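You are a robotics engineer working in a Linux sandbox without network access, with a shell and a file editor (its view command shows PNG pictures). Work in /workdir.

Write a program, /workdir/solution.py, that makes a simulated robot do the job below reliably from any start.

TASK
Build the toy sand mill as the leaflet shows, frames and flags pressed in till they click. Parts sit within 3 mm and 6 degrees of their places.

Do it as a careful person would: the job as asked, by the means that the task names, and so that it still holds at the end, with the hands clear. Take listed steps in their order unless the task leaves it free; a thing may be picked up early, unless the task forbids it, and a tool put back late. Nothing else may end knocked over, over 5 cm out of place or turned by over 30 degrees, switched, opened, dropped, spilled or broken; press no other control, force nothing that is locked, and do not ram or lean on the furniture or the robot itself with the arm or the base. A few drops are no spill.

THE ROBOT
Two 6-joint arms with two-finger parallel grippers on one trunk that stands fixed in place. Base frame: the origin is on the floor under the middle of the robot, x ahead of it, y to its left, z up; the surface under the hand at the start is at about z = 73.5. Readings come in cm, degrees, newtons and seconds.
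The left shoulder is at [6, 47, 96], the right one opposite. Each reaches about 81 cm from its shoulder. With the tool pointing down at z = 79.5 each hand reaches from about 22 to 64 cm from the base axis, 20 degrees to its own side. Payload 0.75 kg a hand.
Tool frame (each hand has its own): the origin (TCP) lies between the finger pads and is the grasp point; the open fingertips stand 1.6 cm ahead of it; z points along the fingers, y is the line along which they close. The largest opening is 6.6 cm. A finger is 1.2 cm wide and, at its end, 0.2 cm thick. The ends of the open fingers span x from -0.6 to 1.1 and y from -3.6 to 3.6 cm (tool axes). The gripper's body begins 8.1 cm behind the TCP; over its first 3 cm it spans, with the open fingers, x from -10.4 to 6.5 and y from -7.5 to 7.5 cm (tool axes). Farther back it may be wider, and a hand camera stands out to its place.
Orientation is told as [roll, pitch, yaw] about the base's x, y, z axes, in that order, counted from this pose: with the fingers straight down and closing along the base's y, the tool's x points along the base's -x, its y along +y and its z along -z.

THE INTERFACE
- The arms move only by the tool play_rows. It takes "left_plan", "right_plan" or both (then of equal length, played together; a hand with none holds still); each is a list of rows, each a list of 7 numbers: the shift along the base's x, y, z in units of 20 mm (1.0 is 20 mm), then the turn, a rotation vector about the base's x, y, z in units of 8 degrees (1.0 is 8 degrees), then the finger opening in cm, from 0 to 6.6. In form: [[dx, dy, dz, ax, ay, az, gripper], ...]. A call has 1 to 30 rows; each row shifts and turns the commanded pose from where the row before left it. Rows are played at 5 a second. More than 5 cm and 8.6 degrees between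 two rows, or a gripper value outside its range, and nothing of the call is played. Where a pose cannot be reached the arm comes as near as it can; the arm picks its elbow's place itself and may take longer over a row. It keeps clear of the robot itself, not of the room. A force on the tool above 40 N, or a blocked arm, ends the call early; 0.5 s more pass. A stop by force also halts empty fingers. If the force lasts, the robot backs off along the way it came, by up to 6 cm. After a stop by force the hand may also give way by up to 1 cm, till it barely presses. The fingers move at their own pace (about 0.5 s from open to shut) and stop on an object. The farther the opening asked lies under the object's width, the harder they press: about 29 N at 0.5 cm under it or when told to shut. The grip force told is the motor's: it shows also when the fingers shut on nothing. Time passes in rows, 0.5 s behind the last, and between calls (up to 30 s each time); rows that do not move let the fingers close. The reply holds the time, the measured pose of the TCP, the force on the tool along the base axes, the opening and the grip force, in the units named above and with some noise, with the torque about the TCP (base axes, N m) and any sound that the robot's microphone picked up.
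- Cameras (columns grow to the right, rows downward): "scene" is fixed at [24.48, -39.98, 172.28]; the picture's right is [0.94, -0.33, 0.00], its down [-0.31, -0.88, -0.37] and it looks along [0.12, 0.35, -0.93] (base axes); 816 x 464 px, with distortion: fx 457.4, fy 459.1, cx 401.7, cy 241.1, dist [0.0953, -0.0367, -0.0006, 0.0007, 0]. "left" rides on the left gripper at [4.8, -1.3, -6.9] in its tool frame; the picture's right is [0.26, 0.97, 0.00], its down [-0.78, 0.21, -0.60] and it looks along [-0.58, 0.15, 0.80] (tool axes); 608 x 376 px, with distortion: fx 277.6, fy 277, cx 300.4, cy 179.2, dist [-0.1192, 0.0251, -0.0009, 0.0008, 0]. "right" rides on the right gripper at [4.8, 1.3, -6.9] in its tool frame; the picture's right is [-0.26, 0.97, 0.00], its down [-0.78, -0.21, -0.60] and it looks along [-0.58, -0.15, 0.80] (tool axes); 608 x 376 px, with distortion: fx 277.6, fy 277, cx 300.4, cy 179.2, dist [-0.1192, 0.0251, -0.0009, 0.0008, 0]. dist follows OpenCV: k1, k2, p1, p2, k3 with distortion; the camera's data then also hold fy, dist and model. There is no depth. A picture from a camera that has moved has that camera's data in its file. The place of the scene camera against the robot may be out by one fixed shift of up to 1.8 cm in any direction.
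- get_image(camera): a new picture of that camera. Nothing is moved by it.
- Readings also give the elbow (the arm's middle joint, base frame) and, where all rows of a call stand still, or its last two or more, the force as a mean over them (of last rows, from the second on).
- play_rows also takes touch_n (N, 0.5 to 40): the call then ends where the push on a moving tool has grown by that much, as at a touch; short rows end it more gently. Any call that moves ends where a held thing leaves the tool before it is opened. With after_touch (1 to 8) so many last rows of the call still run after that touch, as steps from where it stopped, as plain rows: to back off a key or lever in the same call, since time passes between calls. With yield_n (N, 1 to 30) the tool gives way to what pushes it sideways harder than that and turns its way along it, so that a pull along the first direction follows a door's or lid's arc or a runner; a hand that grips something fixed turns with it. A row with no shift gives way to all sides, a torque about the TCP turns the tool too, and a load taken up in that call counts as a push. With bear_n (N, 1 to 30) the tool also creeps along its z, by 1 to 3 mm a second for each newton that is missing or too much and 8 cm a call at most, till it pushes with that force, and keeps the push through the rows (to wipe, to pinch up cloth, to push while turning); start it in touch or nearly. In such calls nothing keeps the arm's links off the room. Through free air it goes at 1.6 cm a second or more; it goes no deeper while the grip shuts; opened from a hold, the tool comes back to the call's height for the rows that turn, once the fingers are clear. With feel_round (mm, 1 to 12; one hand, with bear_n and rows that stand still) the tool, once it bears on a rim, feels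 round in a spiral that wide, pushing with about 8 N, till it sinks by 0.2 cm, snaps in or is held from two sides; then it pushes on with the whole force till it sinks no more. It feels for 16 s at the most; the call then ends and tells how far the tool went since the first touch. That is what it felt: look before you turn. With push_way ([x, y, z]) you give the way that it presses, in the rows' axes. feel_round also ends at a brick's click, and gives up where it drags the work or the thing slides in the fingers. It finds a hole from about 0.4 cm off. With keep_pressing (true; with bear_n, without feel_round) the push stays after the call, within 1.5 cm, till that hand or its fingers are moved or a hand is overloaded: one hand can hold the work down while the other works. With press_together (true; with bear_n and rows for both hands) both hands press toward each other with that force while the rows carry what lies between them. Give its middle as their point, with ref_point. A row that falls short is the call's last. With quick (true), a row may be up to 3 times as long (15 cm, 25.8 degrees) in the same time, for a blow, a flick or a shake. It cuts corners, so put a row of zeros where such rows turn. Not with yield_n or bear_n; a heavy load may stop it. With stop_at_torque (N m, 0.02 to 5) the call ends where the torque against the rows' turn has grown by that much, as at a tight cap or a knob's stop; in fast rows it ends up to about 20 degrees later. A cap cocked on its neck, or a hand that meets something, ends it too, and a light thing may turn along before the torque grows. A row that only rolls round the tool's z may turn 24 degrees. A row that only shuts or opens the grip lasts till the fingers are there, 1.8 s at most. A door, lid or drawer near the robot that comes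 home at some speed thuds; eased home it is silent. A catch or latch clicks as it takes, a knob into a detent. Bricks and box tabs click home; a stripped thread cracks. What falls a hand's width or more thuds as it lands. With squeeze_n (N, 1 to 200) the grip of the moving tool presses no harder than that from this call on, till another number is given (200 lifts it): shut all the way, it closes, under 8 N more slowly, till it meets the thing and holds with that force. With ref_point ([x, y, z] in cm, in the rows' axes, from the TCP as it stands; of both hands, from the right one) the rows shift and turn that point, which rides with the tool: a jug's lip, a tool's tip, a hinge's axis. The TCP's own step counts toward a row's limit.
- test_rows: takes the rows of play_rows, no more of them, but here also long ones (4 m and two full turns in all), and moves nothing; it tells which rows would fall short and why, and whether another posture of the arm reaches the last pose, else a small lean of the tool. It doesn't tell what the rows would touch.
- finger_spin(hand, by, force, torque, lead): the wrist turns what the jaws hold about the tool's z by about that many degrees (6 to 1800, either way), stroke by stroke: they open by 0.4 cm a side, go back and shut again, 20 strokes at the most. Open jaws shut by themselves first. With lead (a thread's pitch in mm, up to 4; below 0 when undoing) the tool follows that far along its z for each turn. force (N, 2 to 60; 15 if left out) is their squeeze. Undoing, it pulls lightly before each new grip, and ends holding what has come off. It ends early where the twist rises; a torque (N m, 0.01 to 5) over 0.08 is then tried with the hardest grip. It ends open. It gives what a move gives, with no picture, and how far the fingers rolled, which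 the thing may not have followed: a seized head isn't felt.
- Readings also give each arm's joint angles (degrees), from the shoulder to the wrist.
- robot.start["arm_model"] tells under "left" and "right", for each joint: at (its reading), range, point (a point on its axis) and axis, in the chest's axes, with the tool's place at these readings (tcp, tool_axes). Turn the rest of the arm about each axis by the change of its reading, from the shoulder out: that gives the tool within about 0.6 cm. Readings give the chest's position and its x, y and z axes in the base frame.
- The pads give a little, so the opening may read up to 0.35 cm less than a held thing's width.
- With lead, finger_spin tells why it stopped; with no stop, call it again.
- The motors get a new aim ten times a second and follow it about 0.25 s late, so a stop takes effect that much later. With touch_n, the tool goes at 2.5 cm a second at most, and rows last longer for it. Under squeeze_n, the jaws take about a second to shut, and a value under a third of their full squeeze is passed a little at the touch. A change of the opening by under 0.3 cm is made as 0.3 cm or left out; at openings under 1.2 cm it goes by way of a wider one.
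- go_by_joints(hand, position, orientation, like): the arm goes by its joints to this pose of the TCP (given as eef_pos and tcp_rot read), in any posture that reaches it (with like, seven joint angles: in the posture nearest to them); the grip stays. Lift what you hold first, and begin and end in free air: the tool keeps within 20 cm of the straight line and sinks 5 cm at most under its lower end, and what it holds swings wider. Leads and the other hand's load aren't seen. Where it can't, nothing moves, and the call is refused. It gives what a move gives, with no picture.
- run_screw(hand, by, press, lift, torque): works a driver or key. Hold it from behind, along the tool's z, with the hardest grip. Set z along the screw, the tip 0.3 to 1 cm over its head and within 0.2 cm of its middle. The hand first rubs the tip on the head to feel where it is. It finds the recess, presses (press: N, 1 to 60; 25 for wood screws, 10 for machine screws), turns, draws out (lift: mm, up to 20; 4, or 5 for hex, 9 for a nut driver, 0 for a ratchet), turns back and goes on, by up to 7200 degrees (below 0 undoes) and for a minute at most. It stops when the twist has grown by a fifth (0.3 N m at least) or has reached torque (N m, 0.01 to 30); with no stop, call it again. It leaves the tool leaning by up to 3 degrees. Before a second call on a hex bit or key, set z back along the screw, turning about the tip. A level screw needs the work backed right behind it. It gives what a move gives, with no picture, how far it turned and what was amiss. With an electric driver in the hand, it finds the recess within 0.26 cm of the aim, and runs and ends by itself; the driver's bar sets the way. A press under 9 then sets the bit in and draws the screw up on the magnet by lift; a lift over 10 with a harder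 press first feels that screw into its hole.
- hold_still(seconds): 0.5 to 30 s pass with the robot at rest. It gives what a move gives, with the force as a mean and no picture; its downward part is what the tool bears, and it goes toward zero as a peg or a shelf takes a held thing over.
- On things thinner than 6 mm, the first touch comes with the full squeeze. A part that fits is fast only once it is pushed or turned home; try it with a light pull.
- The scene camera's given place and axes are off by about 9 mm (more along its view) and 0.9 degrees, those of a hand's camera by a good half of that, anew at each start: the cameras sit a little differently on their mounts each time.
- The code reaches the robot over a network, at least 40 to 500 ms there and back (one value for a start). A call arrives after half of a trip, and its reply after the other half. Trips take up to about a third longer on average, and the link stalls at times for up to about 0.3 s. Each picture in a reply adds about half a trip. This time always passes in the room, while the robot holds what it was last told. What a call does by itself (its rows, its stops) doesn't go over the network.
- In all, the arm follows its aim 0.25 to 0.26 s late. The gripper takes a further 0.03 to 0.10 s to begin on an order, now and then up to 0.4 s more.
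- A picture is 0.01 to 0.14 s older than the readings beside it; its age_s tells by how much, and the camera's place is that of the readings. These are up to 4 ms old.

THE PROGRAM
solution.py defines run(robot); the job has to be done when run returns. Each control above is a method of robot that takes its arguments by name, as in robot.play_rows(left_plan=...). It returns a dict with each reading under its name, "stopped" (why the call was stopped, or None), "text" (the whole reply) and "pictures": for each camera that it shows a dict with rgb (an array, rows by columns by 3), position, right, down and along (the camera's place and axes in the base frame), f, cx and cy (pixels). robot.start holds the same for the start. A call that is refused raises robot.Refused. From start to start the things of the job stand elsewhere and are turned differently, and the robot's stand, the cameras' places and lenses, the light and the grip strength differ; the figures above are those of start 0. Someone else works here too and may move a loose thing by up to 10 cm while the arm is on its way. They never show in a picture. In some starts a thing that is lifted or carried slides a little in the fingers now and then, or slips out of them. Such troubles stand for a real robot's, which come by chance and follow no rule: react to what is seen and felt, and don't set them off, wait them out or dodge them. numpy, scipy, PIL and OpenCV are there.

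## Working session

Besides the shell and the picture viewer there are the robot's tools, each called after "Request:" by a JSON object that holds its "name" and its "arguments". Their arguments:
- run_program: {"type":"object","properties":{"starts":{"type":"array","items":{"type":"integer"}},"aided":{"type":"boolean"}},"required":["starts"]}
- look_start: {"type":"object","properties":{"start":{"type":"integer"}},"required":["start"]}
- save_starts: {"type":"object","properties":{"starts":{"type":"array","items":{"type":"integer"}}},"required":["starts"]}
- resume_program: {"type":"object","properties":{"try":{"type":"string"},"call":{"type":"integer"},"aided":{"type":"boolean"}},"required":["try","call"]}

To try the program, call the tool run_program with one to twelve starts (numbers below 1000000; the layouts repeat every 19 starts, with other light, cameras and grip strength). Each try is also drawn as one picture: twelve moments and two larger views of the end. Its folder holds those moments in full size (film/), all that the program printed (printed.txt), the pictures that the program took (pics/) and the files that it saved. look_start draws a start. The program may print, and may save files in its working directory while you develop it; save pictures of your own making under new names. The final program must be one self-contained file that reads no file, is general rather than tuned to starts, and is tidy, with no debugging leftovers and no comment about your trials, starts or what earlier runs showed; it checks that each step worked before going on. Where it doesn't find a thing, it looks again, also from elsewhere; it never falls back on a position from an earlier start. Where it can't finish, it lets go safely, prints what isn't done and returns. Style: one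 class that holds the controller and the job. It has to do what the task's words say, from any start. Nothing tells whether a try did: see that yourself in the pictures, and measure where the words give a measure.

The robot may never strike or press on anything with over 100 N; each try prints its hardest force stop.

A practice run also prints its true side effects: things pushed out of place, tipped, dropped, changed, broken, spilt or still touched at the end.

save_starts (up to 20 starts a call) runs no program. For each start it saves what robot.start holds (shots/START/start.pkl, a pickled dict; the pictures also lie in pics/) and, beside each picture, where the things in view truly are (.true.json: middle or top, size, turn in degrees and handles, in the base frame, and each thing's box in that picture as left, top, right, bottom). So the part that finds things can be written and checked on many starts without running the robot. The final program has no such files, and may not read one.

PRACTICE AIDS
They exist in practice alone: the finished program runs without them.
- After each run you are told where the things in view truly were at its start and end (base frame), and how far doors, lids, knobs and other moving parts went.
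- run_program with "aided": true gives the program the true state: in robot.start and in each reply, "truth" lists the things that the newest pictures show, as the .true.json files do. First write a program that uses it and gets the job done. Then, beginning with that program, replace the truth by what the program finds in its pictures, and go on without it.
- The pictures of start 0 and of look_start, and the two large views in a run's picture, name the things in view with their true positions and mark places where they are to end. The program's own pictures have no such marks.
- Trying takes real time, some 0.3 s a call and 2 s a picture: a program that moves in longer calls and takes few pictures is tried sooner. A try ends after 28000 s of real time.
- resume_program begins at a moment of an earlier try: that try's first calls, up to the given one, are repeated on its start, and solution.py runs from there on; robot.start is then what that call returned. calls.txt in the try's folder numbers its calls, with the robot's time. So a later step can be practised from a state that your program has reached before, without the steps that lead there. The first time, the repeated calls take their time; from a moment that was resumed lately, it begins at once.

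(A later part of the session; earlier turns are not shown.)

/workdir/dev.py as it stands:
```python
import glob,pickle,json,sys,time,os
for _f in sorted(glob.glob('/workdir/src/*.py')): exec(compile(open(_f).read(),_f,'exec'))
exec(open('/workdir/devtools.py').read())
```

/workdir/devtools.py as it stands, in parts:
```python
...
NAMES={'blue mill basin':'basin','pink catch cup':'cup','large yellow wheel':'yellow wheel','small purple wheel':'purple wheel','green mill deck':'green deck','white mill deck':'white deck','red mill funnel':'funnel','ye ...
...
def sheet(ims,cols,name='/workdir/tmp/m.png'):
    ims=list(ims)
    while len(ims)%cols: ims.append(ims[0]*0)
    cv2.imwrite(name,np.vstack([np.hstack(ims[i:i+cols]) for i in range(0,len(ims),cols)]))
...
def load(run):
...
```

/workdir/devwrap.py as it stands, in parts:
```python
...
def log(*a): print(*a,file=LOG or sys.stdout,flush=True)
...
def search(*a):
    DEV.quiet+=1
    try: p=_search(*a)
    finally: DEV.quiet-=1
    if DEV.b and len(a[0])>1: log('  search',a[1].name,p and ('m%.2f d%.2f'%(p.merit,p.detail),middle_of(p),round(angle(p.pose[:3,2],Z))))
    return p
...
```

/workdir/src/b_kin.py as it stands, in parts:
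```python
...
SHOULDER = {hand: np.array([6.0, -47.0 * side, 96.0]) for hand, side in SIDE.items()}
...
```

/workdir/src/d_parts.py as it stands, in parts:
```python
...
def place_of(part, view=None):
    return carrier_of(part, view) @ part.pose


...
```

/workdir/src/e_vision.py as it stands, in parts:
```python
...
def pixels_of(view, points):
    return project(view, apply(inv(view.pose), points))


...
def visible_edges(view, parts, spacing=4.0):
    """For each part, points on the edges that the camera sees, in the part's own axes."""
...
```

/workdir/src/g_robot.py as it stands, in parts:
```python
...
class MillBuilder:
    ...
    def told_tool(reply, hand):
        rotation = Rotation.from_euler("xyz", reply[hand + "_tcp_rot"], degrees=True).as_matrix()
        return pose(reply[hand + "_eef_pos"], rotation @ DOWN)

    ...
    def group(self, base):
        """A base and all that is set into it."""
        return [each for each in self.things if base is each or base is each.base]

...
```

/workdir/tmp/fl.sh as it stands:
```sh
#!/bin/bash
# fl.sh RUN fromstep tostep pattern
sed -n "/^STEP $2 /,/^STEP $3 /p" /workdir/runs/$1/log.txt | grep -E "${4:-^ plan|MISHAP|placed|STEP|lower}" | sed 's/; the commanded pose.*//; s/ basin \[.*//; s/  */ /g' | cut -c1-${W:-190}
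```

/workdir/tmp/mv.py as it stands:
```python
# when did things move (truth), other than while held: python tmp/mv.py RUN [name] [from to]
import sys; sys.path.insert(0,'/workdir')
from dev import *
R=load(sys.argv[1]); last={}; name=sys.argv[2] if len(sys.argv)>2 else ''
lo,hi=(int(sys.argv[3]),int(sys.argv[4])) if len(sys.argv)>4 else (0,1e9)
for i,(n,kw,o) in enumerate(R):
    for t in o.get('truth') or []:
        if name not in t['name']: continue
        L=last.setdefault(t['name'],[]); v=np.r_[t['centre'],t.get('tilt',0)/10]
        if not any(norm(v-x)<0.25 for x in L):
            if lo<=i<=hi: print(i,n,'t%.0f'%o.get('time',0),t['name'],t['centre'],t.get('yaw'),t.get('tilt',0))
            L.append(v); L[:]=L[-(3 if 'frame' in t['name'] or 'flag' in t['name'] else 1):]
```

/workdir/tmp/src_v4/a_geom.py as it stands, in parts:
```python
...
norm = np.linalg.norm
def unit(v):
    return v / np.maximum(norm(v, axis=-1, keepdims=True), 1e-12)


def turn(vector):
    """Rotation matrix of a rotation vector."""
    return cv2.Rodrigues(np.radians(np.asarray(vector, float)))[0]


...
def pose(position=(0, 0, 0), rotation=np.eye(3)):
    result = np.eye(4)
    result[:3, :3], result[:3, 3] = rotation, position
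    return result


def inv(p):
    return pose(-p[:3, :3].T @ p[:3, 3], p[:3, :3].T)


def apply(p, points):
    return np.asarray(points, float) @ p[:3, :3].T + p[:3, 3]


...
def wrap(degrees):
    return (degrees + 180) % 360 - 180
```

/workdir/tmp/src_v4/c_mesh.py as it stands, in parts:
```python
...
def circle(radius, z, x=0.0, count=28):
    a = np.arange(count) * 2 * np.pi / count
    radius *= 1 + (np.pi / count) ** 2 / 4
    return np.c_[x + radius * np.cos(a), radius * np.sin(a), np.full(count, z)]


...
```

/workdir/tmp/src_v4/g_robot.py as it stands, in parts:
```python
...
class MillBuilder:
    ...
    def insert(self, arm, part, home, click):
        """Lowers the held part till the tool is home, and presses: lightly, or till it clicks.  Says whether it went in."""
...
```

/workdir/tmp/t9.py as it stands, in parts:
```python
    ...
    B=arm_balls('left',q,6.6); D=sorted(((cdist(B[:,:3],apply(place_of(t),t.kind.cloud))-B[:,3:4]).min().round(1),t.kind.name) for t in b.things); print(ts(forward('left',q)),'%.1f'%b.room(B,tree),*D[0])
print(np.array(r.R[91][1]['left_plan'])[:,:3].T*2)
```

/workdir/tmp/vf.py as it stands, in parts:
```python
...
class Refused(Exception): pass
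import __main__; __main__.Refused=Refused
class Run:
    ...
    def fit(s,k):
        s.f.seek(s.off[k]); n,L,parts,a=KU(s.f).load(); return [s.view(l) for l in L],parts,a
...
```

View /workdir/tmp/m.png

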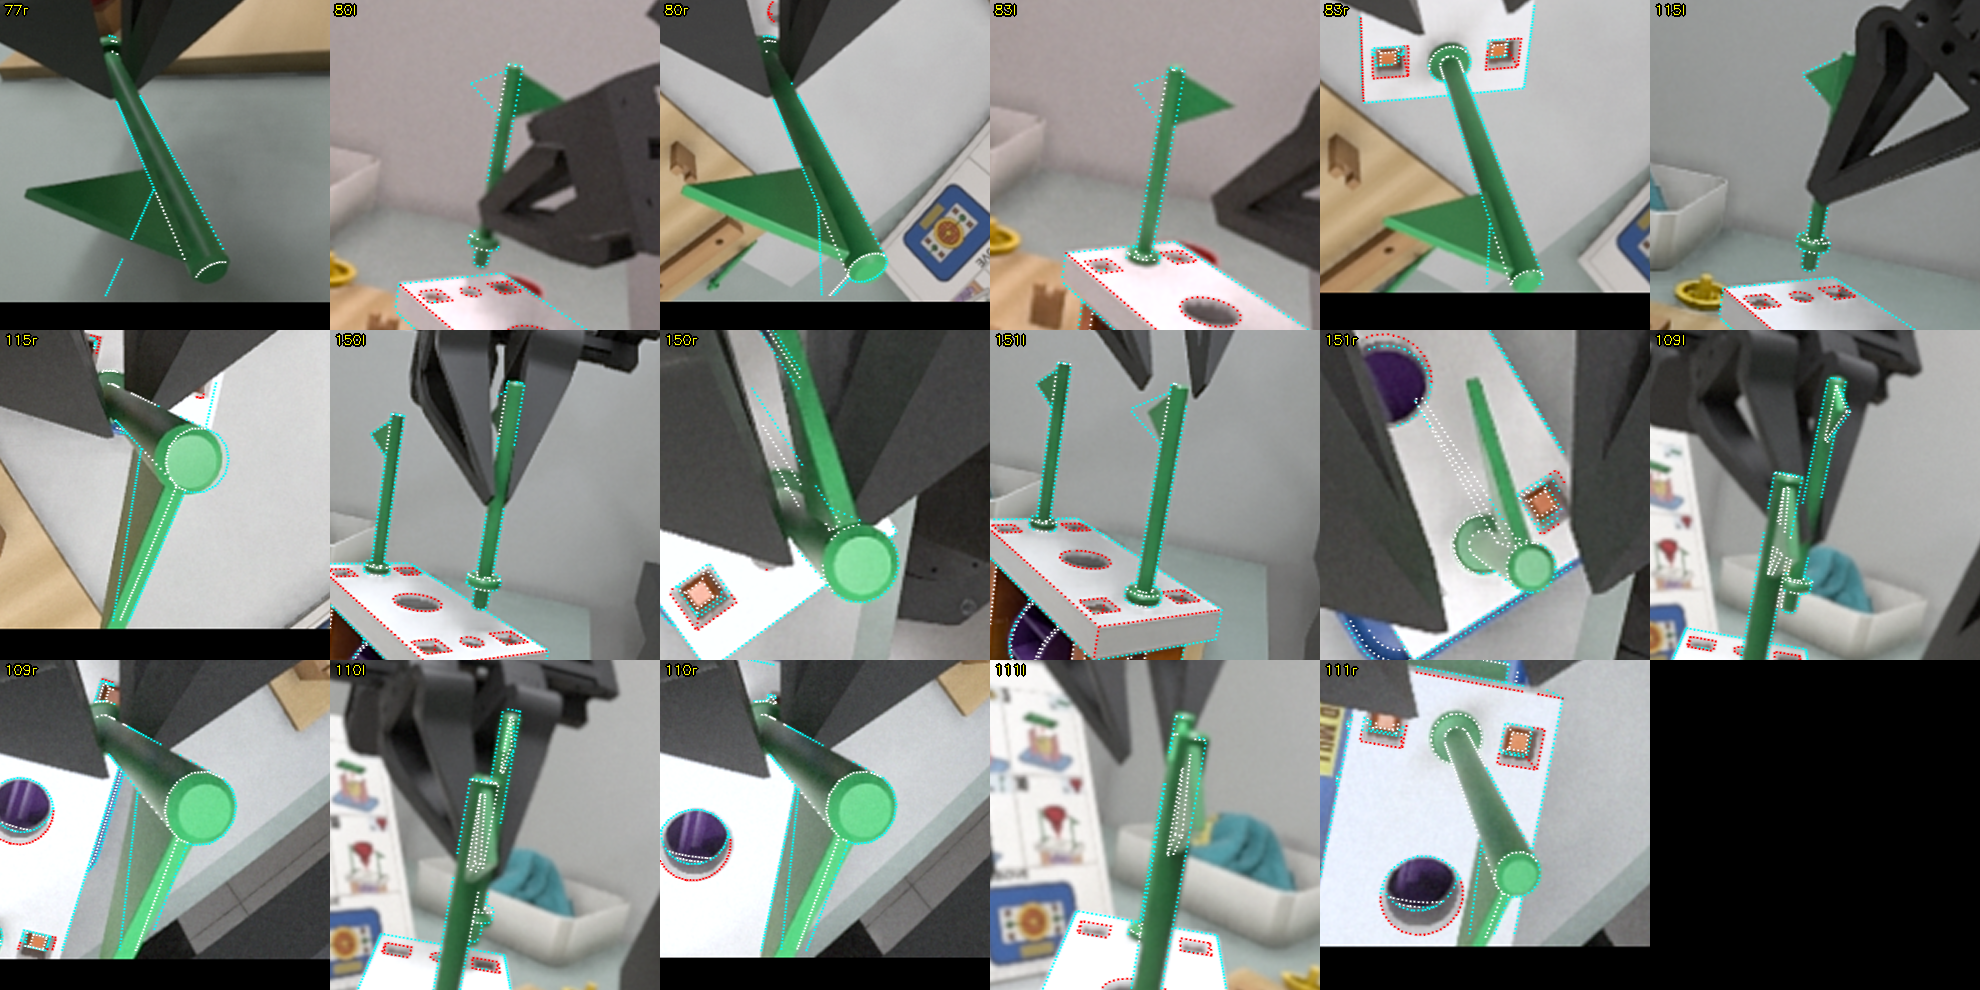

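```bash
cd /workdir && for r in 27 21; do echo == $r; W=165 tmp/fl.sh 019_start$r 9 11 "^ plan|MISHAP|placed|STEP|lower|push" | uniq -f4 | head -42; done
```

```text
== 27
STEP 9 flag [368 t519 cpu107]
 plan [368 t519 cpu129] flag [ 61.48 -18.98 74.41] right [ 59. -19.1 76.2] yaw163 tilt-11 roll3 w 0.6 via [ 46.53 -49.93 74.14] [ 86.8 -35.9 -34.7]
 lower [388 t572 cpu130] True [-0.02 0.1 0.18]
 placed [390 t577 cpu130] flag [0.29 0.21] [ 46.57 -50. 74.42] [ 86.8 -36.2 -34.8] TRUE [28.71 7.64 3.5 ] y120 t94 [ 30.12 -23.48 0.4 ] y-56 t93
 plan [390 t577 cpu145] flag [ 44.9 -53.06 74.3 ] right [ 44.6 -52. 74.8] yaw-135 tilt-47 roll0 w 0.6 via [10. 4.2 2.1] [ 0. 0. 45.]
 lower [417 t629 cpu147] True [-0.2 0. 0.03]
 placed [421 t633 cpu147] flag [0.06 3.81] [10. 4.2 2.09] [ 2. 0.5 48.3] TRUE [29.84 3.25 5.4 ] y85 t0 [ 30.12 -23.48 0.4 ] y-56 t93
 plan [421 t633 cpu150] flag [ 59.05 -22.78 79.18] right [ 57.9 -24.4 78.9] yaw-117 tilt-36 roll-2 w 0.6 direct
 lower [447 t677 cpu153] False [-0.36 0.79 -0.12]
 lower [459 t688 cpu155] True [ 0.06 0.02 -0. ]
 push [460 t689 cpu155] [-0. -0. -4.] [-0. -0.03 0.06 0. -0.27 0.21] [3.1, 7.7, 14.1] w 0.46
 push [461 t690 cpu155] [-0. -0. -8.] [-0.02 -0.05 0.04 0.07 -0.46 0.31] [0.1, -1.7, 14.8] w 0.46
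 push [462 t692 cpu155] [ -0. -0. -12.] [-0.02 -0.04 -0.06 -0.06 -0.36 0.2 ] [0.0, 2.7, 20.7] w 0.46
 push [463 t693 cpu155] [0. 0. 0.] [-0.01 -0.01 0.05 0. -0.13 0.15] [-0.8, -2.4, -0.2] w 0.46
 placed [467 t697 cpu157] flag [0.05 0.66] [ 4.2 0.04 17.8 ] [ 0.2 -0.1 0. ] TRUE [ 5.16 0.21 21.2 ] y1 t0 [ 30.12 -23.48 0.4 ] y-56 t93
STEP 10 flag [467 t697 cpu157]
 plan [467 t697 cpu169] flag [ 40.12 -42.11 73.92] right [ 40.7 -41.9 75.2] yaw-9 tilt39 roll33 w 0.6 via [10. -4.2 2.1] [ 0. 0. 90.]
 lower [496 t757 cpu172] False [-0.06 0.44 -0.24]
 lower [508 t768 cpu172] False [ 0.02 0.23 -0.39]
 lower [520 t779 cpu172] False [-0.37 0.74 -0.08]
 lower [529 t786 cpu173] False [-0.45 0.64 0.11]
 lower [538 t794 cpu173] False [-0.22 0.62 -0.17]
 lower [550 t805 cpu174] False [-0.15 0.56 -0.21]
 placed [552 t807 cpu174] flag [2.06 0.4 ] [-1.08 0.07 2.43] [-64.6 111.2 -35. ] TRUE [ 5.16 0.21 21.2 ] y1 t0 [35.36 -3.96 6.9 ] y134 t1
MISHAP [552 t807 cpu174] the flag does not go in
 lower [564 t828 cpu174] True [-0.09 -0.54 0.03]
 placed [566 t832 cpu174] flag [0.3 0.55] [ 44.26 -41.45 74.58] [ 71. -78.2 -79. ] TRUE [ 5.16 0.21 21.2 ] y1 t0 [35.36 -3.96 6.9 ] y134 t1
 plan [566 t832 cpu196] flag [ 40.8 -41.78 74.25] right [ 41.6 -41.3 75.1] yaw170 tilt-34 roll-21 w 0.6 via [10. 4.2 2.1] [ 0. 0. 180.]
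 placed [582 t884 cpu198] flag [ 24.86 115.9 ] [ 1.54 -0.03 2.19] [-104.5 -72.6 67.6] TRUE [ 5.16 0.21 21.2 ] y1 t0 [ 29.84 -23.19 2.6 ] y-56 t92
MISHAP [582 t884 cpu198] the flag sits in the fingers so that it cannot be put in
 lower [591 t894 cpu198] True [ 0.25 -0.44 -0.2 ]
 placed [593 t898 cpu198] flag [0.12 0.54] [ 44.49 -41.2 74.67] [ 66.2 -81.1 -75.9] TRUE [ 5.16 0.21 21.2 ] y1 t0 [ 29.84 -23.19 2.6 ] y-56 t92
 plan [593 t898 cpu216] flag [ 41.02 -41.48 74.43] right [ 41.6 -41.3 75.2] yaw-9 tilt40 roll30 w 0.6 via [10. 4.2 2.1] [ 0. 0. 180.]
MISHAP [604 t935 cpu217] the right arm stopped short: stopped in row 2 (right hand): the force on the tool passed its limit at 40 N (the readings are from after the 
 plan [604 t935 cpu257] flag [ 41.14 -41.71 73.96] right [ 43.5 -41.2 75.5] yaw-10 tilt-10 roll5 w 0.6 via [ 40.04 -44.65 74.14] [92. 0. 0.]
 lower [624 t992 cpu259] True [-0.04 0. -0.32]
 placed [626 t997 cpu259] flag [0.23 0.32] [ 40.09 -44.63 74.36] [92. 0.3 0.3] TRUE [ 5.16 0.21 21.2 ] y1 t0 [ 30.26 -23.33 2.8 ] y-54 t93
 plan [626 t997 cpu279] flag [ 41.1 -47.97 74.24] right [ 40.1 -47.4 74.8] yaw-90 tilt-47 roll0 w 0.6 via [10. 4.2 2.1] [ 0. 0. 45.]
 lower [653 t1055 cpu281] True [-0.2 0.03 0.27]
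 placed [657 t1059 cpu282] flag [0.03 2.59] [10. 4.22 2.1 ] [ 1.4 0.5 47.2] TRUE [ 5.16 0.21 21.2 ] y1 t0 [29.49 3.18 5.4 ] y106 t0
 plan [657 t1059 cpu285] flag [ 58.99 -22.7 79.23] right [ 58.1 -23.9 79.3] yaw62 tilt36 roll1 w 0.6 direct
 lower [685 t1105 cpu288] False [ 0.07 -0.2 -0.14]
== 21
STEP 9 flag [392 t539 cpu106]
 plan [392 t539 cpu140] flag [ 49.12 -36.27 74.99] right [ 50. -38.8 76. ] yaw-82 tilt-27 roll24 w 0.6 via [ 25.92 -19.99 74.14] [70.8 70.8 68.3]
 placed [409 t600 cpu141] flag [4.29 0.17] [-1.14 -0.01 1. ] [-42.5 53.5 -68.8] TRUE [26.47 1.24 0.8 ] y79 t90 [ 31.41 -11.65 3.7 ] y-128 t92
MISHAP [409 t600 cpu141] the right arm stopped short: out of reach
 lower [418 t619 cpu142] True [-0.07 -0.03 -0.07]
 placed [420 t623 cpu142] flag [0.04 0.1 ] [ 50.57 -39.09 75.11] [ 11.8 -128. -122.5] TRUE [26.47 1.24 0.8 ] y79 t90 [ 31.41 -11.65 3.7 ] y-128 t92
 plan [420 t623 cpu180] flag [ 49.18 -35.9 74.9 ] right [ 49.9 -38.5 75.9] yaw-81 tilt-27 roll33 w 0.6 via [ 32.62 -18.01 74.14] [ 70.8 -70.8 -68.3]
 placed [436 t672 cpu182] flag [27.03 80.81] [-1.54 -0.18 1.63] [-30.9 65.6 -38.8] TRUE [26.62 1.37 0.8 ] y81 t90 [ 31.77 -11.16 3.8 ] y-131 t94
MISHAP [436 t672 cpu182] the flag sits in the fingers so that it cannot be put in
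 placed [436 t672 cpu182] flag [ 2.61 18.66] [-1.54 -0.18 1.63] [-30.9 65.6 -38.8] TRUE [26.62 1.37 0.8 ] y81 t90 [ 31.77 -11.16 3.8 ] y-131 t94
 plan [444 t687 cpu205] flag [ 48.79 -36.29 74.94] right [ 49.5 -36.9 75.6] yaw89 tilt-47 roll-23 w 0.6 via [10. -4.2 2.1] [ 0. 0. 45.]
MISHAP [454 t722 cpu206] the flag is in the way of the fingers
 plan [458 t728 cpu227] flag [ 48.85 -36.25 74.95] right [ 49.5 -37.5 76.4] yaw-90 tilt32 roll14 w 0.6 via [10. 4.2 2.1] [ 0. 0. 45.]
 lower [486 t789 cpu229] True [-0.27 -0.14 -0.21]
 placed [490 t793 cpu229] flag [ 0.51 11.83] [10.08 4.2 2.11] [ 4.8 0.7 34.1] TRUE [26.61 1.23 0.8 ] y84 t90 [29.42 -3.84 5.5 ] y82 t5
 plan [490 t793 cpu232] flag [ 53.35 -29.19 79.04] right [ 52.2 -30.8 78.8] yaw-111 tilt-38 roll-4 w 0.6 direct
 plan [493 t804 cpu269] flag [ 58.25 -24.45 74.34] right [ 58.5 -23.1 75.8] yaw40 tilt5 roll5 w 0.6 via [ 27.93 -15.93 74.14] [-42.6 102.8 -99.3]
 lower [513 t862 cpu270] True [-0.41 0.12 0.09]
 placed [515 t867 cpu271] flag [0.23 0.43] [ 28.09 -15.86 74.3 ] [-42.2 103.1 -99. ] TRUE [26.13 1.74 0.8 ] y97 t90 [28.77 3.03 3.6 ] y-18 t103
 plan [515 t867 cpu273] flag [ 29.75 -18.93 74.17] right [ 30. -17.3 75.2] yaw135 tilt47 roll15 w 0.6 direct
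 lower [541 t907 cpu277] False [ 0.14 0.1 -0.34]
 lower [556 t923 cpu279] True [ 0.2 -0.48 -0.39]
 push [557 t924 cpu279] [-0. -0. -4.] [ 0.02 0.01 0.16 0.39 0.04 -0.36] [-1.2, -0.2, 10.3] w 0.47
 push [558 t925 cpu279] [-0. -0. -8.] [-0. 0. 0.11 0.32 0.01 -0.22] [0.1, 1.6, 16.0] w 0.47
 push [559 t926 cpu280] [ -0. -0. -12.] [-0.05 -0.01 0.05 0.2 -0.22 -0.23] [1.8, 4.7, 19.5] w 0.47
 push [560 t928 cpu280] [0. 0. 0.] [ 0.01 0.03 0.09 0.32 0.02 -0.43] [-1.7, -5.0, 0.4] w 0.47
 placed [564 t932 cpu281] flag [0.02 0.42] [ 4.25 0.07 17.84] [ 0.2 -0.2 0.1] TRUE [26.13 1.74 0.8 ] y97 t90 [ 5.3 -0.02 21.2 ] y-1 t0
STEP 10 flag [564 t932 cpu281]
 plan [564 t932 cpu299] flag [ 55.19 -23.14 74.17] right [ 53.9 -23.4 76. ] yaw126 tilt36 roll-10 w 0.6 via [10. 4.2 2.1] [0. 0. 0.]
 lower [593 t992 cpu302] True [0.04 0.06 0.08]
 placed [597 t996 cpu303] flag [0.05 1.36] [10.08 4.19 2.08] [-0.6 -0.6 -1.1] TRUE [29.63 -4.05 5.4 ] y49 t0 [ 5.3 -0.02 21.2 ] y-1 t0
 plan [597 t996 cpu305] flag [ 53.39 -29.49 79.06] right [ 52.2 -30.6 78.8] yaw-101 tilt-35 roll1 w 0.6 direct
 lower [623 t1050 cpu310] False [-0.35 0.27 -0.09]
 lower [637 t1064 cpu313] True [-0. 0.26 -0.33]
 push [638 t1065 cpu313] [-0. -0. -4.] [-0.02 0. 0.05 0.05 -0.1 0. ] [2.2, 8.4, 12.1] w 0.47
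 push [639 t1066 cpu313] [-0. -0. -8.] [-0.08 -0.04 0.01 0.17 -0.15 0.16] [1.4, 4.8, 15.4] w 0.47
 push [640 t1067 cpu313] [ -0. -0. -12.] [-0.13 -0.07 -0.03 0.17 -0.16 0.17] [2.3, 7.2, 20.0] w 0.47
 push [641 t1068 cpu313] [ -0. -0. -16.] [-0.25 -0.14 -0.21 -0.27 -0.03 0.43] [0.6, 5.6, 22.8] w 0.47
 push [642 t1070 cpu313] [0. 0. 0.] [ 0.05 -0.01 0.03 0.13 -0.07 -0.24] [2.1, 4.4, 1.2] w 0.47
 lower [657 t1087 cpu317] True [-0.19 0.51 -1.26]
 push [658 t1088 cpu317] [-0. -0. -4.] [-0.12 -0.19 -0.18 -1.08 -0.18 0.94] [-0.2, 1.4, 9.3] w 0.57
 push [659 t1089 cpu317] [-0. -0. -8.] [-0.33 -0.36 -0.86 -1.91 -0.17 1.52] [-1.3, 1.3, 10.2] w 0.67
```

```bash
cd /workdir && sed -n '/^ plan \[597/,/push \[659/p' runs/019_start21/log.txt | grep -v "fit#.*held s0.[0-9]* n[0-9]* \[[^|]*| views" | sed 's/  */ /g' | cut -c1-170 | tail -62; python tmp/mv.py 019_start21 "white deck" 620 660 | tail -8
```

```text
 plan [597 t996 cpu305] flag [ 53.39 -29.49 79.06] right [ 52.2 -30.6 78.8] yaw-101 tilt-35 roll1 w 0.6 direct
 route not clear r [ 53.1 -25.5 88.8] yaw-71 tilt-0 roll0
 route not clear r [ 53.1 -25.5 88.8] yaw-71 tilt-0 roll0
 travel [599 t1010 cpu305] r [ 53.1 -25.5 88.8] yaw-71 tilt-0 roll0 q [25. 37. 67. 0. 76. 95.] err 0.2 0.2
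 fit#123 flag s0.99 n89 [-0.04 -0.02 -0.06 0.26 0.72 -0.79] | views [0.99]
 fit#124 flag s0.99 n89 [-0.04 -0.02 -0.06 0.26 0.72 -0.78] | views [0.99]
 travel [601 t1013 cpu306] r [ 51.8 -31.9 83.3] yaw-102 tilt-35 roll1 q [ 5. 31. 99. 46. 49. 75.] err 0.3 0.5
 fit#125 flag s0.75 n153 [-0.03 0.12 0.01 0.48 -0.17 0.72] | views [0.93 0.6 ]
 nudge [-0.06 0.14 0.04 0.54 -0.27 -0.09]
 nudge [ 0.16 0.15 0.29 0.54 -1.1 -0.17]
 nudge [ 0.09 0.1 0.16 0.52 -0.92 -0.17]
 nudge [-0. 0.09 0.09 0.4 -0.64 -0.21]
 travel [612 t1037 cpu308] r [31.5 -5.1 97.6] yaw-153 tilt-36 roll-1 q [ 67. 10. 101. -32. 44. -121.] err 0.1 0.2
 travel [613 t1040 cpu308] l [28.1 7.2 96.9] yaw-75 tilt40 roll0 q [ 55. 1. 117. 28. 28. -40.] err 0.3 0.4
 fit#142 flag held s0.58 n98 [ 0.08 -0.11 0.02 0.67 0.68 0.47] | base s0.96 [-0.11 -0.15 -0.02 -0.2 0.08 0.12] | views [0.81 0.68]
 nudge [ 0.09 -0.08 0.14 -0.61 0.03 0.22]
 fit#143 flag held s0.63 n103 [ 0.01 -0. -0. -0.01 0.04 0.09] | base s0.93 [-0.02 0.04 0.02 -0.01 -0. 0.03] | views [0.81 0.7 ]
 nudge [ 0.04 0.06 0.22 -0.25 0.06 -0.09]
 at [-0.1 -0.08 1.06]
 at [ 0.02 -0.07 1.22]
 at [ 0.08 -0.07 0.86]
 at [0.12 0.1 0.86]
 lower [623 t1050 cpu310] False [-0.35 0.27 -0.09]
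 nudge [ 0.11 0.07 0.19 -0.11 0.14 0.44]
 fit#144 flag held s0.60 n99 [-0.01 0.07 -0.03 -0.56 -0.17 -0.24] | base s0.99 [ 0.01 -0.04 0.01 -0.1 -0.02 -0.14] | views [0.8 0.68]
 nudge [ 0.07 0.01 0.08 -0.02 0.14 0.02]
 fit#145 flag held s0.63 n102 [ 0.02 -0.07 0.05 0.37 0.21 0.25] | base s0.96 [ 0.04 0.02 -0.01 0.06 -0.08 -0.02] | views [0.82 0.7 ]
 nudge [-0.08 0.1 0.17 -0.32 -0.21 0.13]
 at [-0.01 -0.1 0.97]
 at [ 0.02 -0.09 1.15]
 at [-0.03 0.06 1.29]
 at [-0.05 -0. 0.75]
 at [-0.05 0.17 0.34]
 at [-0.07 0.03 0.07]
 lower [637 t1064 cpu313] True [-0. 0.26 -0.33]
 push [638 t1065 cpu313] [-0. -0. -4.] [-0.02 0. 0.05 0.05 -0.1 0. ] [2.2, 8.4, 12.1] w 0.47
 push [639 t1066 cpu313] [-0. -0. -8.] [-0.08 -0.04 0.01 0.17 -0.15 0.16] [1.4, 4.8, 15.4] w 0.47
 !! [640 t1067 cpu313] ['heard: pop']
 push [640 t1067 cpu313] [ -0. -0. -12.] [-0.13 -0.07 -0.03 0.17 -0.16 0.17] [2.3, 7.2, 20.0] w 0.47
 !! [641 t1068 cpu313] ['heard: snap, pop']
 push [641 t1068 cpu313] [ -0. -0. -16.] [-0.25 -0.14 -0.21 -0.27 -0.03 0.43] [0.6, 5.6, 22.8] w 0.47
 !! [642 t1070 cpu313] ['heard: snap']
 push [642 t1070 cpu313] [0. 0. 0.] [ 0.05 -0.01 0.03 0.13 -0.07 -0.24] [2.1, 4.4, 1.2] w 0.47
 nudge [ 0.13 0.17 0.35 0.28 -0.14 0.25]
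 fit#146 flag held s0.61 n95 [ 0.08 -0.03 0.08 -1.29 0.56 1.42] | base s0.89 [-0. -0.03 -0.15 0.96 -0.02 -0.35] | views [0.65 0.31]
 fit#147 flag held s0.52 n94 [ 0.14 0.34 0.22 -4.55 1.35 0.84] | base s0.60 [ 0.3 -0.18 0.21 0. -0.38 -1.39] | views [0.62 0.42]
 nudge [0.07 0.14 0.25 1.07 0.63 0.75]
 nudge [0.04 0.12 0.27 0.47 0.56 0.53]
 nudge [ 0.09 -0.09 -0.02 -0.28 0.43 0.31]
 fit#148 flag held s0.53 n94 [-0.16 0.14 -0.18 -0.64 -1.67 -0.89] | base s0.66 [-0.32 -0.11 -0.24 0.96 0.54 0.11] | views [0.61 0.35]
 fit#149 flag held s0.47 n87 [-0.06 0.18 -0.08 -1.32 -0.65 -0.65] | base s0.65 [-0.29 0.19 0.3 0.38 -0.08 0.94] | views [0.58 0.41]
 nudge [ 0.05 0.29 0.24 1.29 -0.12 1.2 ]
 at [-0. -0.13 1.01]
 at [ 0.03 -0.01 1.08]
 at [0.04 0.05 0.83]
 at [0.04 0.04 0.74]
 at [0.02 0.28 0.45]
 lower [657 t1087 cpu317] True [-0.19 0.51 -1.26]
 push [658 t1088 cpu317] [-0. -0. -4.] [-0.12 -0.19 -0.18 -1.08 -0.18 0.94] [-0.2, 1.4, 9.3] w 0.57
 push [659 t1089 cpu317] [-0. -0. -8.] [-0.33 -0.36 -0.86 -1.91 -0.17 1.52] [-1.3, 1.3, 10.2] w 0.67
```

```bash
cd /workdir && cat tmp/mv.py; cat > tmp/rel.py <<'EOF'
import sys; sys.path.insert(0,'/workdir/tmp')
from vf import *
R=load(sys.argv[1]); names=sys.argv[2].split(',')
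for k in map(int,sys.argv[3:]):
    T=R[k][2].get('truth',[]); B=[t for t in T if 'basin' in t['name']]
    b=pose(np.array(B[0]['centre'])-.8*Z,turn(Z*B[0]['yaw'])) if B else pose()
    print(k,R[k][0],B and (B[0]['centre'],B[0]['yaw'],B[0]['tilt']),' '.join('%s%s y%.0f t%d'%(NAMES[t['name']][:3],apply(inv(b),t['centre']),wrap(t['yaw']-(B[0]['yaw'] if B else 0)),t['tilt']) for t in T if NAMES.get(t['name'],'?').split()[0] in names))
EOF
python tmp/rel.py 019_start21 flag,white,orange 613 615 623 626 628 637 638 639 640 641 642 644 646 | sed 's/  */ /g'
```

```text
# when did things move (truth), other than while held: python tmp/mv.py RUN [name] [from to]
import sys; sys.path.insert(0,'/workdir')
from dev import *
R=load(sys.argv[1]); last={}; name=sys.argv[2] if len(sys.argv)>2 else ''
lo,hi=(int(sys.argv[3]),int(sys.argv[4])) if len(sys.argv)>4 else (0,1e9)
for i,(n,kw,o) in enumerate(R):
    for t in o.get('truth') or []:
        if name not in t['name']: continue
        L=last.setdefault(t['name'],[]); v=np.r_[t['centre'],t.get('tilt',0)/10]
        if not any(norm(v-x)<0.25 for x in L):
            if lo<=i<=hi: print(i,n,'t%.0f'%o.get('time',0),t['name'],t['centre'],t.get('yaw'),t.get('tilt',0))
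            L.append(v); L[:]=L[-(3 if 'frame' in t['name'] or 'flag' in t['name'] else 1):]
613 play_rows ([35.5, -5.3, 74.3], -44.0, 0) whi[ 0.14 -0. 17.2 ] y0 t0 ora[-4.1 -0.07 13.7 ] y0 t0 ora[ 4.24 -0.07 13.7 ] y0 t0 fla[-1.78 -0.89 24.1 ] y-2 t1 fla[ 5.3 -0.02 21.2 ] y-1 t0
615 get_image ([35.5, -5.3, 74.3], -44.0, 0) whi[ 0.14 -0. 17.2 ] y0 t0 ora[-4.1 -0.07 13.7 ] y0 t0 ora[ 4.24 -0.07 13.7 ] y0 t0 fla[-1.78 -0.89 24.1 ] y-2 t1 fla[ 5.3 -0.02 21.2 ] y-1 t0
623 play_rows ([35.5, -5.3, 74.3], -44.0, 0) whi[ 0.07 0.07 17.2 ] y0 t0 ora[-4.17 0. 13.7 ] y0 t0 ora[ 4.24 -0.07 13.7 ] y0 t0 fla[-2.97 0.05 22.1 ] y-2 t0 fla[ 5.23 0.05 21.2 ] y-1 t0
626 get_image ([35.5, -5.3, 74.3], -44.0, 0) whi[ 0.14 -0. 17.2 ] y0 t0 ora[-4.17 0. 13.7 ] y0 t0 ora[ 4.24 -0.07 13.7 ] y0 t0 fla[-2.14 -0.95 22.8 ] y-3 t0 fla[ 5.3 -0.02 21.2 ] y-1 t0
628 play_rows ([35.5, -5.3, 74.3], -44.0, 0) whi[ 0.14 -0. 17.2 ] y0 t0 ora[-4.17 0. 13.7 ] y0 t0 ora[ 4.24 -0.07 13.7 ] y0 t0 fla[-2.21 -0.74 22.9 ] y-2 t1 fla[ 5.3 -0.02 21.2 ] y-1 t0
637 play_rows ([35.5, -5.3, 74.3], -44.0, 0) whi[ 0.07 -0.07 17.2 ] y-1 t0 ora[-4.1 -0.07 13.7 ] y0 t0 ora[ 4.24 -0.07 13.7 ] y0 t0 fla[-3.11 -0.09 21.3 ] y-2 t0 fla[ 5.3 -0.16 21.2 ] y-2 t0
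638 play_rows ([35.5, -5.3, 74.3], -44.0, 0) whi[ 0.07 -0.07 17.2 ] y-1 t0 ora[-4.1 -0.07 13.7 ] y0 t0 ora[ 4.24 -0.07 13.7 ] y0 t0 fla[-3.11 -0.09 21.3 ] y-2 t0 fla[ 5.3 -0.16 21.2 ] y-1 t0
639 play_rows ([35.5, -5.3, 74.3], -44.0, 0) whi[ 0.14 -0.14 17.2 ] y-1 t0 ora[-4.1 -0.07 13.7 ] y0 t0 ora[ 4.24 -0.07 13.7 ] y0 t0 fla[-3.12 -0.23 21.3 ] y-2 t0 fla[ 5.23 -0.23 21.2 ] y-1 t0
640 play_rows ([35.5, -5.3, 74.3], -44.0, 0) whi[ 0.14 -0.14 17.2 ] y-1 t0 ora[-4.17 -0.14 13.7 ] y0 t0 ora[ 4.31 -0.15 13.7 ] y0 t0 fla[-3.12 -0.23 21.2 ] y-2 t1 fla[ 5.23 -0.23 21.2 ] y-1 t0
641 play_rows ([35.5, -5.3, 74.3], -44.0, 0) whi[ 0.14 -0.29 17.2 ] y0 t1 ora[-4.11 -0.21 13.7 ] y0 t1 ora[ 4.24 -0.22 13.7 ] y0 t1 fla[-3.12 -0.37 21.2 ] y-2 t1 fla[ 5.3 -0.45 21.2 ] y-1 t1
642 play_rows ([35.5, -5.4, 74.3], -44.0, 0) whi[ 0.07 -0.21 17.3 ] y0 t1 ora[-4.17 -0.14 13.7 ] y0 t1 ora[ 4.17 -0.14 13.7 ] y0 t1 fla[-3.19 -0.3 21.2 ] y-2 t2 fla[ 5.23 -0.23 21.2 ] y-1 t1
644 play_rows ([35.5, -5.4, 74.3], -44.0, 0) whi[ 1.12 -0.87 18.8 ] y-1 t1 ora[-4.17 0. 13.7 ] y0 t0 ora[ 4.24 -0.07 13.7 ] y0 t0 fla[-2.07 -0.88 22.8 ] y-2 t1 fla[ 6.28 -1.03 22.8 ] y-2 t1
646 get_image ([35.5, -5.4, 74.3], -44.0, 0) whi[ 1.12 -0.87 18.8 ] y-1 t1 ora[-4.17 0. 13.7 ] y0 t0 ora[ 4.24 -0.07 13.7 ] y0 t0 fla[-2.07 -0.88 22.8 ] y-2 t1 fla[ 6.28 -1.03 22.8 ] y-2 t1
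```

```bash
cd /workdir && grep -c "heard.*pop" runs/01[6-9]*/log.txt | grep -v ":0"; cat > tmp/pushes.py <<'EOF'
import sys,re; sys.path.insert(0,'/workdir')
from dev import *
for d in sorted(glob.glob(f'/workdir/runs/{sys.argv[1]}*')):
    R=load(d); step=None; row=[]; heard=''
    for l in open(d+'/log.txt'):
        if l.startswith('STEP'): step=int(l.split()[1])
        if 'heard' in l: heard=re.search('heard: ([^\']*)',l).group(1).replace('snap','S').replace('pop','POP')
        m=re.match(r'\s+push \[(\d+).*?\] \[(.*?)\] \[(.*?)\]',l)
        if m:
            n=int(m.group(1)); hand='left' if 'left_plan' in R[n][1] else 'right'; p=np.array(R[n][2][hand+'_eef_pos']); r=unit((p-SHOULDER[hand])*(1,1,0))
            f=np.array(m.group(2).split(),float); o=np.array(m.group(3).split(),float)[:3]
            row.append('%2.0f:%3.0f %3.0f %3.0f%s'%(-f[2],100*o@r,100*o@np.cross(Z,r),100*o[2],heard))
            if f[2]==0:
                if step>=int(sys.argv[2]): print(d.split('start')[1].rjust(3),step,hand[0],'r%.0f'%norm((p-SHOULDER[hand])[:2]),' | '.join(row))
                row=[]
        if 'heard' not in l: heard=''
EOF
python tmp/pushes.py 019 5
```

```text
runs/018_start8/log.txt:1
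runs/019_start20/log.txt:3
runs/019_start21/log.txt:3
 11 5 l r59  4:  0   0   6 |  8: -3   2  -3S | -0: -6   3  16
 11 6 l r51  4:  1   0   9 |  8:  1  -4  -2S | -0: -0   1   3
 11 9 r r55  4:  8   1  18 |  8:  4  -1  17 | 12:  8   1   8S | -0:  1   1   2
 11 10 r r56  4:  4   0  12 |  8:  0  -1  11 | 12: -6   0   1S | -0: -6   0   5
 12 5 l r64  4:  7  -2   5 |  8: -1  -1  -6S | -0: -3   2  26
 12 6 l r56  4:  0  -1  10 |  8:  0   0   2S | -0: -5   6   8
 12 10 r r51  4:  4  -0  12 |  8:  3  -1  11 | 12: -4  -0   2S | -0:  0   3   1
 20 5 l r64  4: -4   5  12 |  8: -7   4   3S | -0: -4  -2   1
 20 6 l r56  4:  1   1  13 |  8: -3  -1   5S | -0: -4  -2   2
 20 9 r r51  4: -5  -5   3 |  8: -3  -8  -0 | 12:  1 -10 -11POP, S | 16: -5 -12 -12S | -0: -0   5   6
 21 5 l r64  4: -2   1   9 |  8: -3   4  -2S | -0:  1  -3   1
 21 6 l r57  4:  2  -0  10 |  8: -0  -4  -0S | -0: 11  -0  41
 21 9 r r49  4:  2  -1  16 |  8:  0   0  11 | 12: -4   3   5S | -0:  3   1   9
 21 10 r r50  4: -1   2   5 |  8: -7   5   1 | 12:-12   8  -3POP | 16:-24  15 -21S, POP | -0:  2  -5   3S
 22 5 l r59  4: -4  -0  11 |  8:  2   5   3S | -0: -3  -1   3
 22 6 l r51  4: -0   1  14 |  8: -2   6   5S | -0: -1  -1   2
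 22 10 r r57  4:  1  -3  40 |  8: -1  -3  36 | 12: -2  -3  26S | -0: -5  -3  25
 25 5 l r63  4:  1   0   7 |  8: -5   2  -0S | -0: -4   0   0
 25 6 l r55  4: -2  -1  10 |  8: -4  -1  -2S | -0:  5   2   1
 25 10 r r50  4: -2  -1   7 |  8: -2  -6   5 | 12:-12  -4 -10S | -0:  2   1   4
 27 5 l r63  4: -2   0  10 |  8: -3  -2  -1S | -0: -9   2   1
 27 6 l r55  4:  1  -0  10 |  8: -1  -3   0S | -0: -1   0   4
 27 9 r r53  4: -2  -2   6 |  8: -5  -1   4 | 12: -4  -1  -6S | -0: -1   0   5
 27 10 r r54  4:  1   4  13 |  8:  2   5  12 | 12:  1   5  -2S | -0: -2  -0   7
  7 5 l r68  4:  1  -0   6 |  8: -4   5  -2S | -0: -5  -2   2
  7 6 l r60  4: -1   0  11 |  8: -4   0  -0S | -0: -6  -3   2
  7 9 r r48  4: -1   1  13 |  8: -9   4   3S | -0:  2  -1   2
  7 10 r r47  4: -1  -2  23 |  8: -3  -3  22 | 12: -1  -4  12S | -0: -5  -1   4
```

```bash
cd /workdir && cp -r src tmp/src_v5 && cat src/a_geom.py | sed -n 1,80p && cat > tmp/picks.py <<'EOF'
import sys,re; sys.path.insert(0,'/workdir/tmp')
from vf import *
def picks(pat,name='flag'):
    for d in sorted(glob.glob(f'/workdir/runs/{pat}*')):
        plan=None
        for l in open(d+'/log.txt'):
            if l.startswith(' plan'): plan=re.search(r'yaw\S+ tilt\S+ roll\S+',l).group(0) if f'] {name} [' in l else None
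            m=re.match(r'\s+fit#(\d+) %s held'%name,l)
            if m and plan: yield os.path.basename(d),int(m.group(1)),plan; plan=None
if __name__=='__main__':
    ims=[]; last=None
    for d,k,plan in picks(sys.argv[1]):
        if d!=last: r=Run(d); last=d
        V,P,A=r.fit(k); v=V[0]
        im=(np.clip(v.image[...,::-1],0,1)**.6*255).astype(np.uint8).copy()
        v.unsure*=0; v.screens=[]
        for e in visible_edges(v,P,3.0):
            for q in pixels_of(v,apply(place_of(e.part,v),e.points)): cv2.circle(im,(int(q[0]),int(q[1])),1,(0,0,255),-1)
        im=cv2.resize(im[26:376,150:450],(222,259),interpolation=cv2.INTER_AREA); t=d[9:]+' #%d '%k+plan.split(' ',1)[1]
        cv2.putText(im,t,(4,14),0,0.45,(0,0,0),3); cv2.putText(im,t,(4,14),0,0.45,(0,255,255),1); ims.append(im)
    print(len(ims)); sheet(ims,8)
EOF
python tmp/picks.py 019
```

```text
"""Builds the toy sand mill with two arms, guided by the hand cameras.

Every part has a small mesh.  The meshes are fitted to the edges in the pictures, which tells
where a part lies against the fingers and where a held part hangs against the mill.
Lengths are in cm, angles in degrees, poses are 4 x 4 matrices.
"""
from contextlib import suppress
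from copy import copy
from functools import lru_cache
from itertools import product
from types import SimpleNamespace

import cv2
import numpy as np
from scipy.optimize import least_squares
from scipy.spatial import cKDTree
from scipy.spatial.distance import cdist
from scipy.spatial.transform import Rotation

# ------------------------------------------------------------------------------------- poses

X, Y, Z = np.eye(3)
norm = np.linalg.norm


def unit(v):
    return v / np.maximum(norm(v, axis=-1, keepdims=True), 1e-12)


def turn(vector):
    """Rotation matrix of a rotation vector."""
    return cv2.Rodrigues(np.radians(np.asarray(vector, float)))[0]


def turn_of(matrix):
    """Rotation vector of a rotation matrix or of a pose."""
    return Rotation.from_matrix(matrix[:3, :3]).as_rotvec(degrees=True)


def pose(position=(0, 0, 0), rotation=np.eye(3)):
    result = np.eye(4)
    result[:3, :3], result[:3, 3] = rotation, position
    return result


def inv(p):
    return pose(-p[:3, :3].T @ p[:3, 3], p[:3, :3].T)


def apply(p, points):
    return np.asarray(points, float) @ p[:3, :3].T + p[:3, 3]


def moved(p, shift=(0, 0, 0), vector=(0, 0, 0)):
    """The pose shifted, and turned about its own origin, both in the outer axes."""
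    return pose(p[:3, 3] + shift, turn(vector) @ p[:3, :3])


def offset(start, end):
    """Shift and rotation vector that `moved` needs to take one pose to another."""
    return np.r_[end[:3, 3] - start[:3, 3], turn_of(end[:3, :3] @ start[:3, :3].T)]


def angle(a, b):
    return np.degrees(np.arccos(np.clip(unit(a) @ unit(b), -1, 1)))


def swing(a, b):
    """Rotation vector of the least turn that takes direction a to direction b."""
    return unit(np.cross(a, b)) * angle(a, b)


def heading(v):
    return np.degrees(np.arctan2(v[1], v[0]))


def wrap(degrees):
    return (degrees + 180) % 360 - 180


39
```

View /workdir/tmp/m.png

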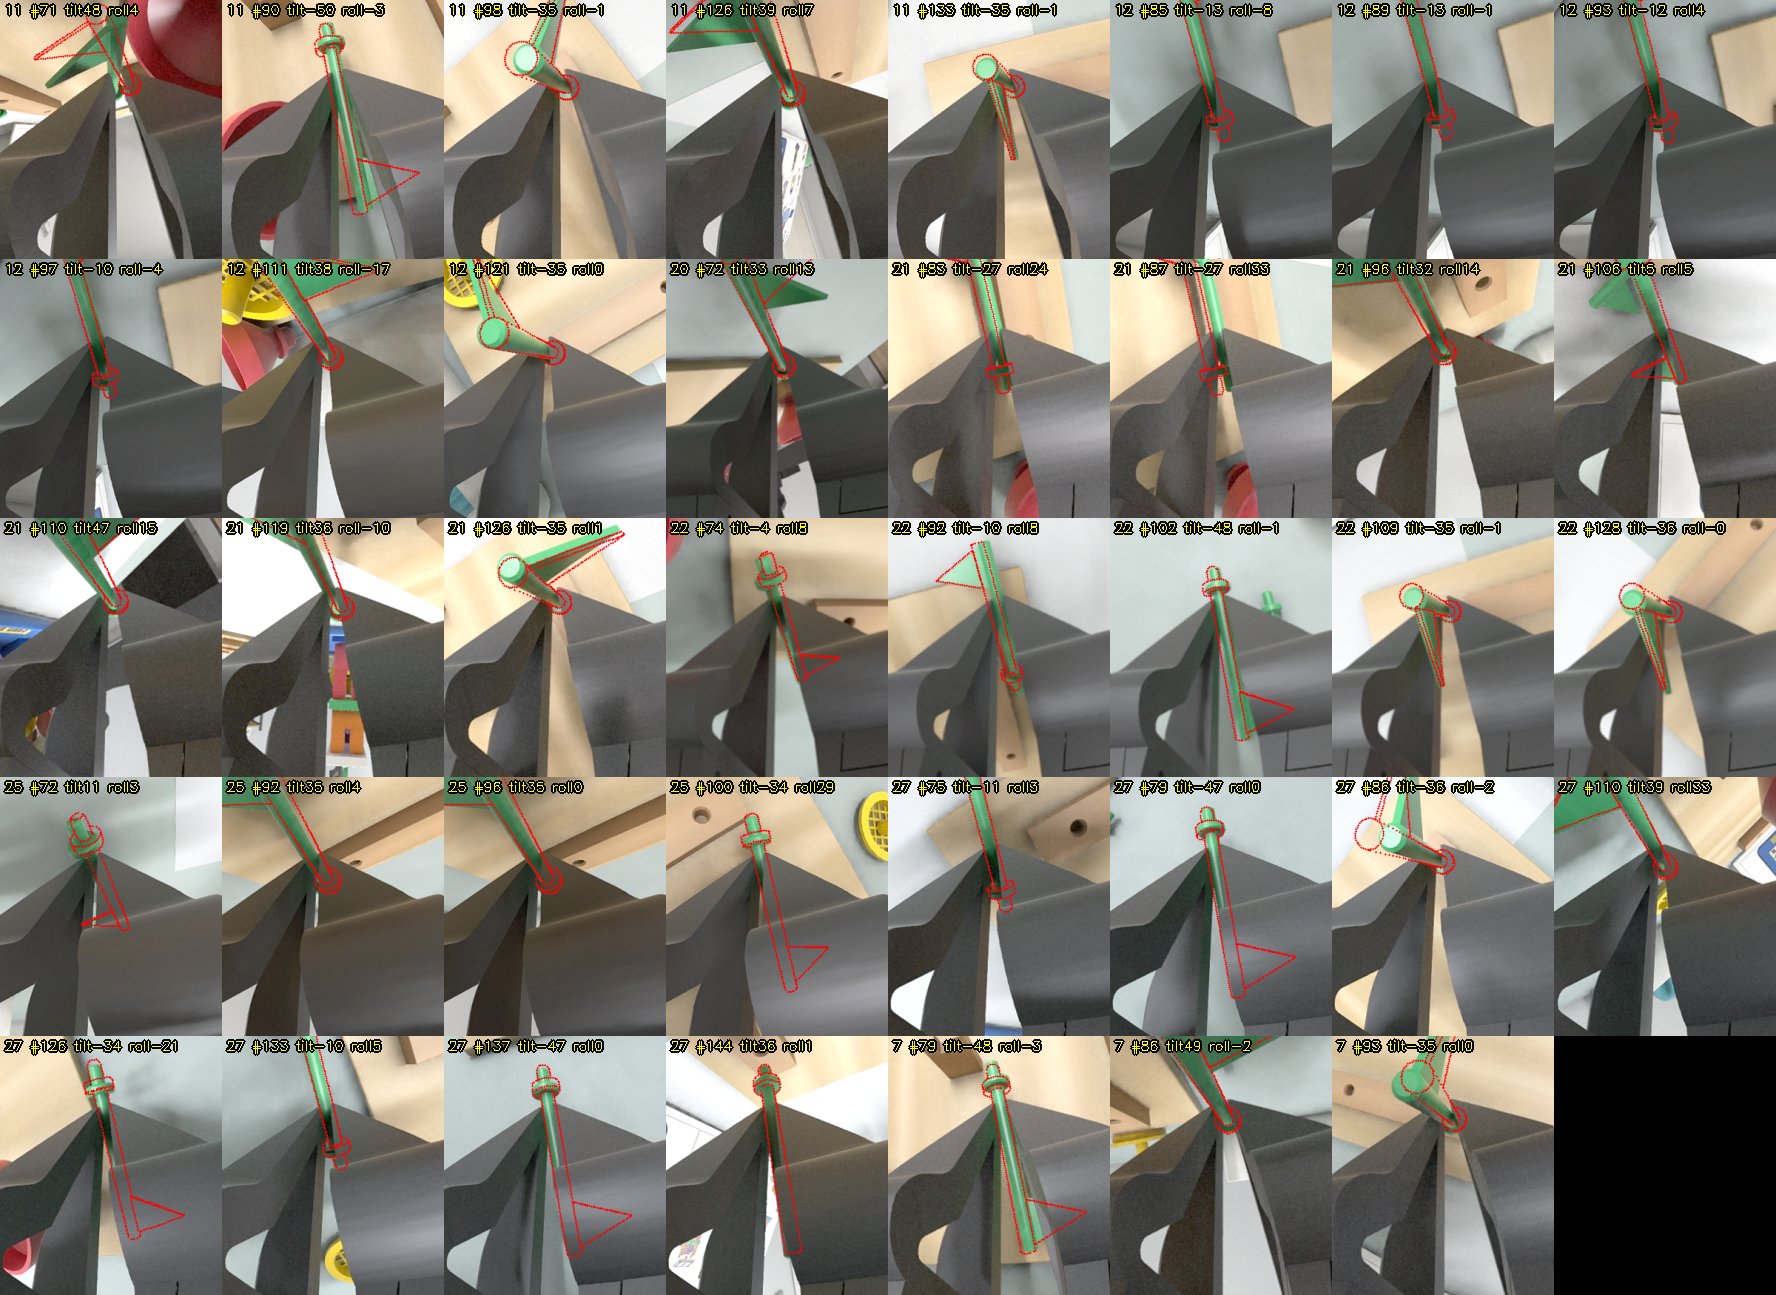

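```bash
cd /workdir && grep -B3 -E "placed.* 17\.[789].*TRUE" runs/019_start25/log.txt | grep "fit#.*flag" | cut -c1-60;  grep -E "fit#.*flag.*base" runs/019_start25/log.txt runs/019_start27/log.txt | cut -c1-110 | (head -3; tail -5); S=400 C=4 PAD=10 python tmp/vf.py 019_start7 81 82 019_start25 102 103 019_start27 $(grep -E "fit#.*flag.*base" runs/019_start27/log.txt | tail -2 | sed 's/.*fit#\([0-9]*\).*/\1/')
```

```text
  fit#104 flag  s0.98 n167 [-0.02 -0.05 -0.04 -0.02  0.18 -0
runs/019_start25/log.txt:  fit#101 flag held s0.74 n88 [ 0.02  0.02 -0.12 -0.06 -2.23 -0.48] | base s0.90 [ 0.
runs/019_start25/log.txt:  fit#102 flag held s0.85 n97 [ 0.02  0.02 -0.13 -0.38 -2.34 -0.13] | base s0.80 [ 0.
runs/019_start25/log.txt:  fit#103 flag held s0.86 n102 [ 0.01 -0.01 -0.01 -0.41  0.27 -0.16] | base s0.80 [ 0
81 flag 0.81 [31.16 -6.75 93.3 ] [  0.4   0.7 126.8]
82 flag 0.94 [32.33 -6.35 91.5 ] [  0.2  -0.1 130.6]
102 flag 0.85 [36.41 -8.07 94.19] [  0.8  -2.  135.5]
103 flag 0.86 [36.8  -7.06 93.33] [  0.6  -0.4 136.4]
148 flag 0.87 [32.73 -1.93 93.52] [  0.6  -0.7 -42.4]
149 flag 0.98 [32.58 -0.89 91.51] [  0.8   0.4 -42. ]
```

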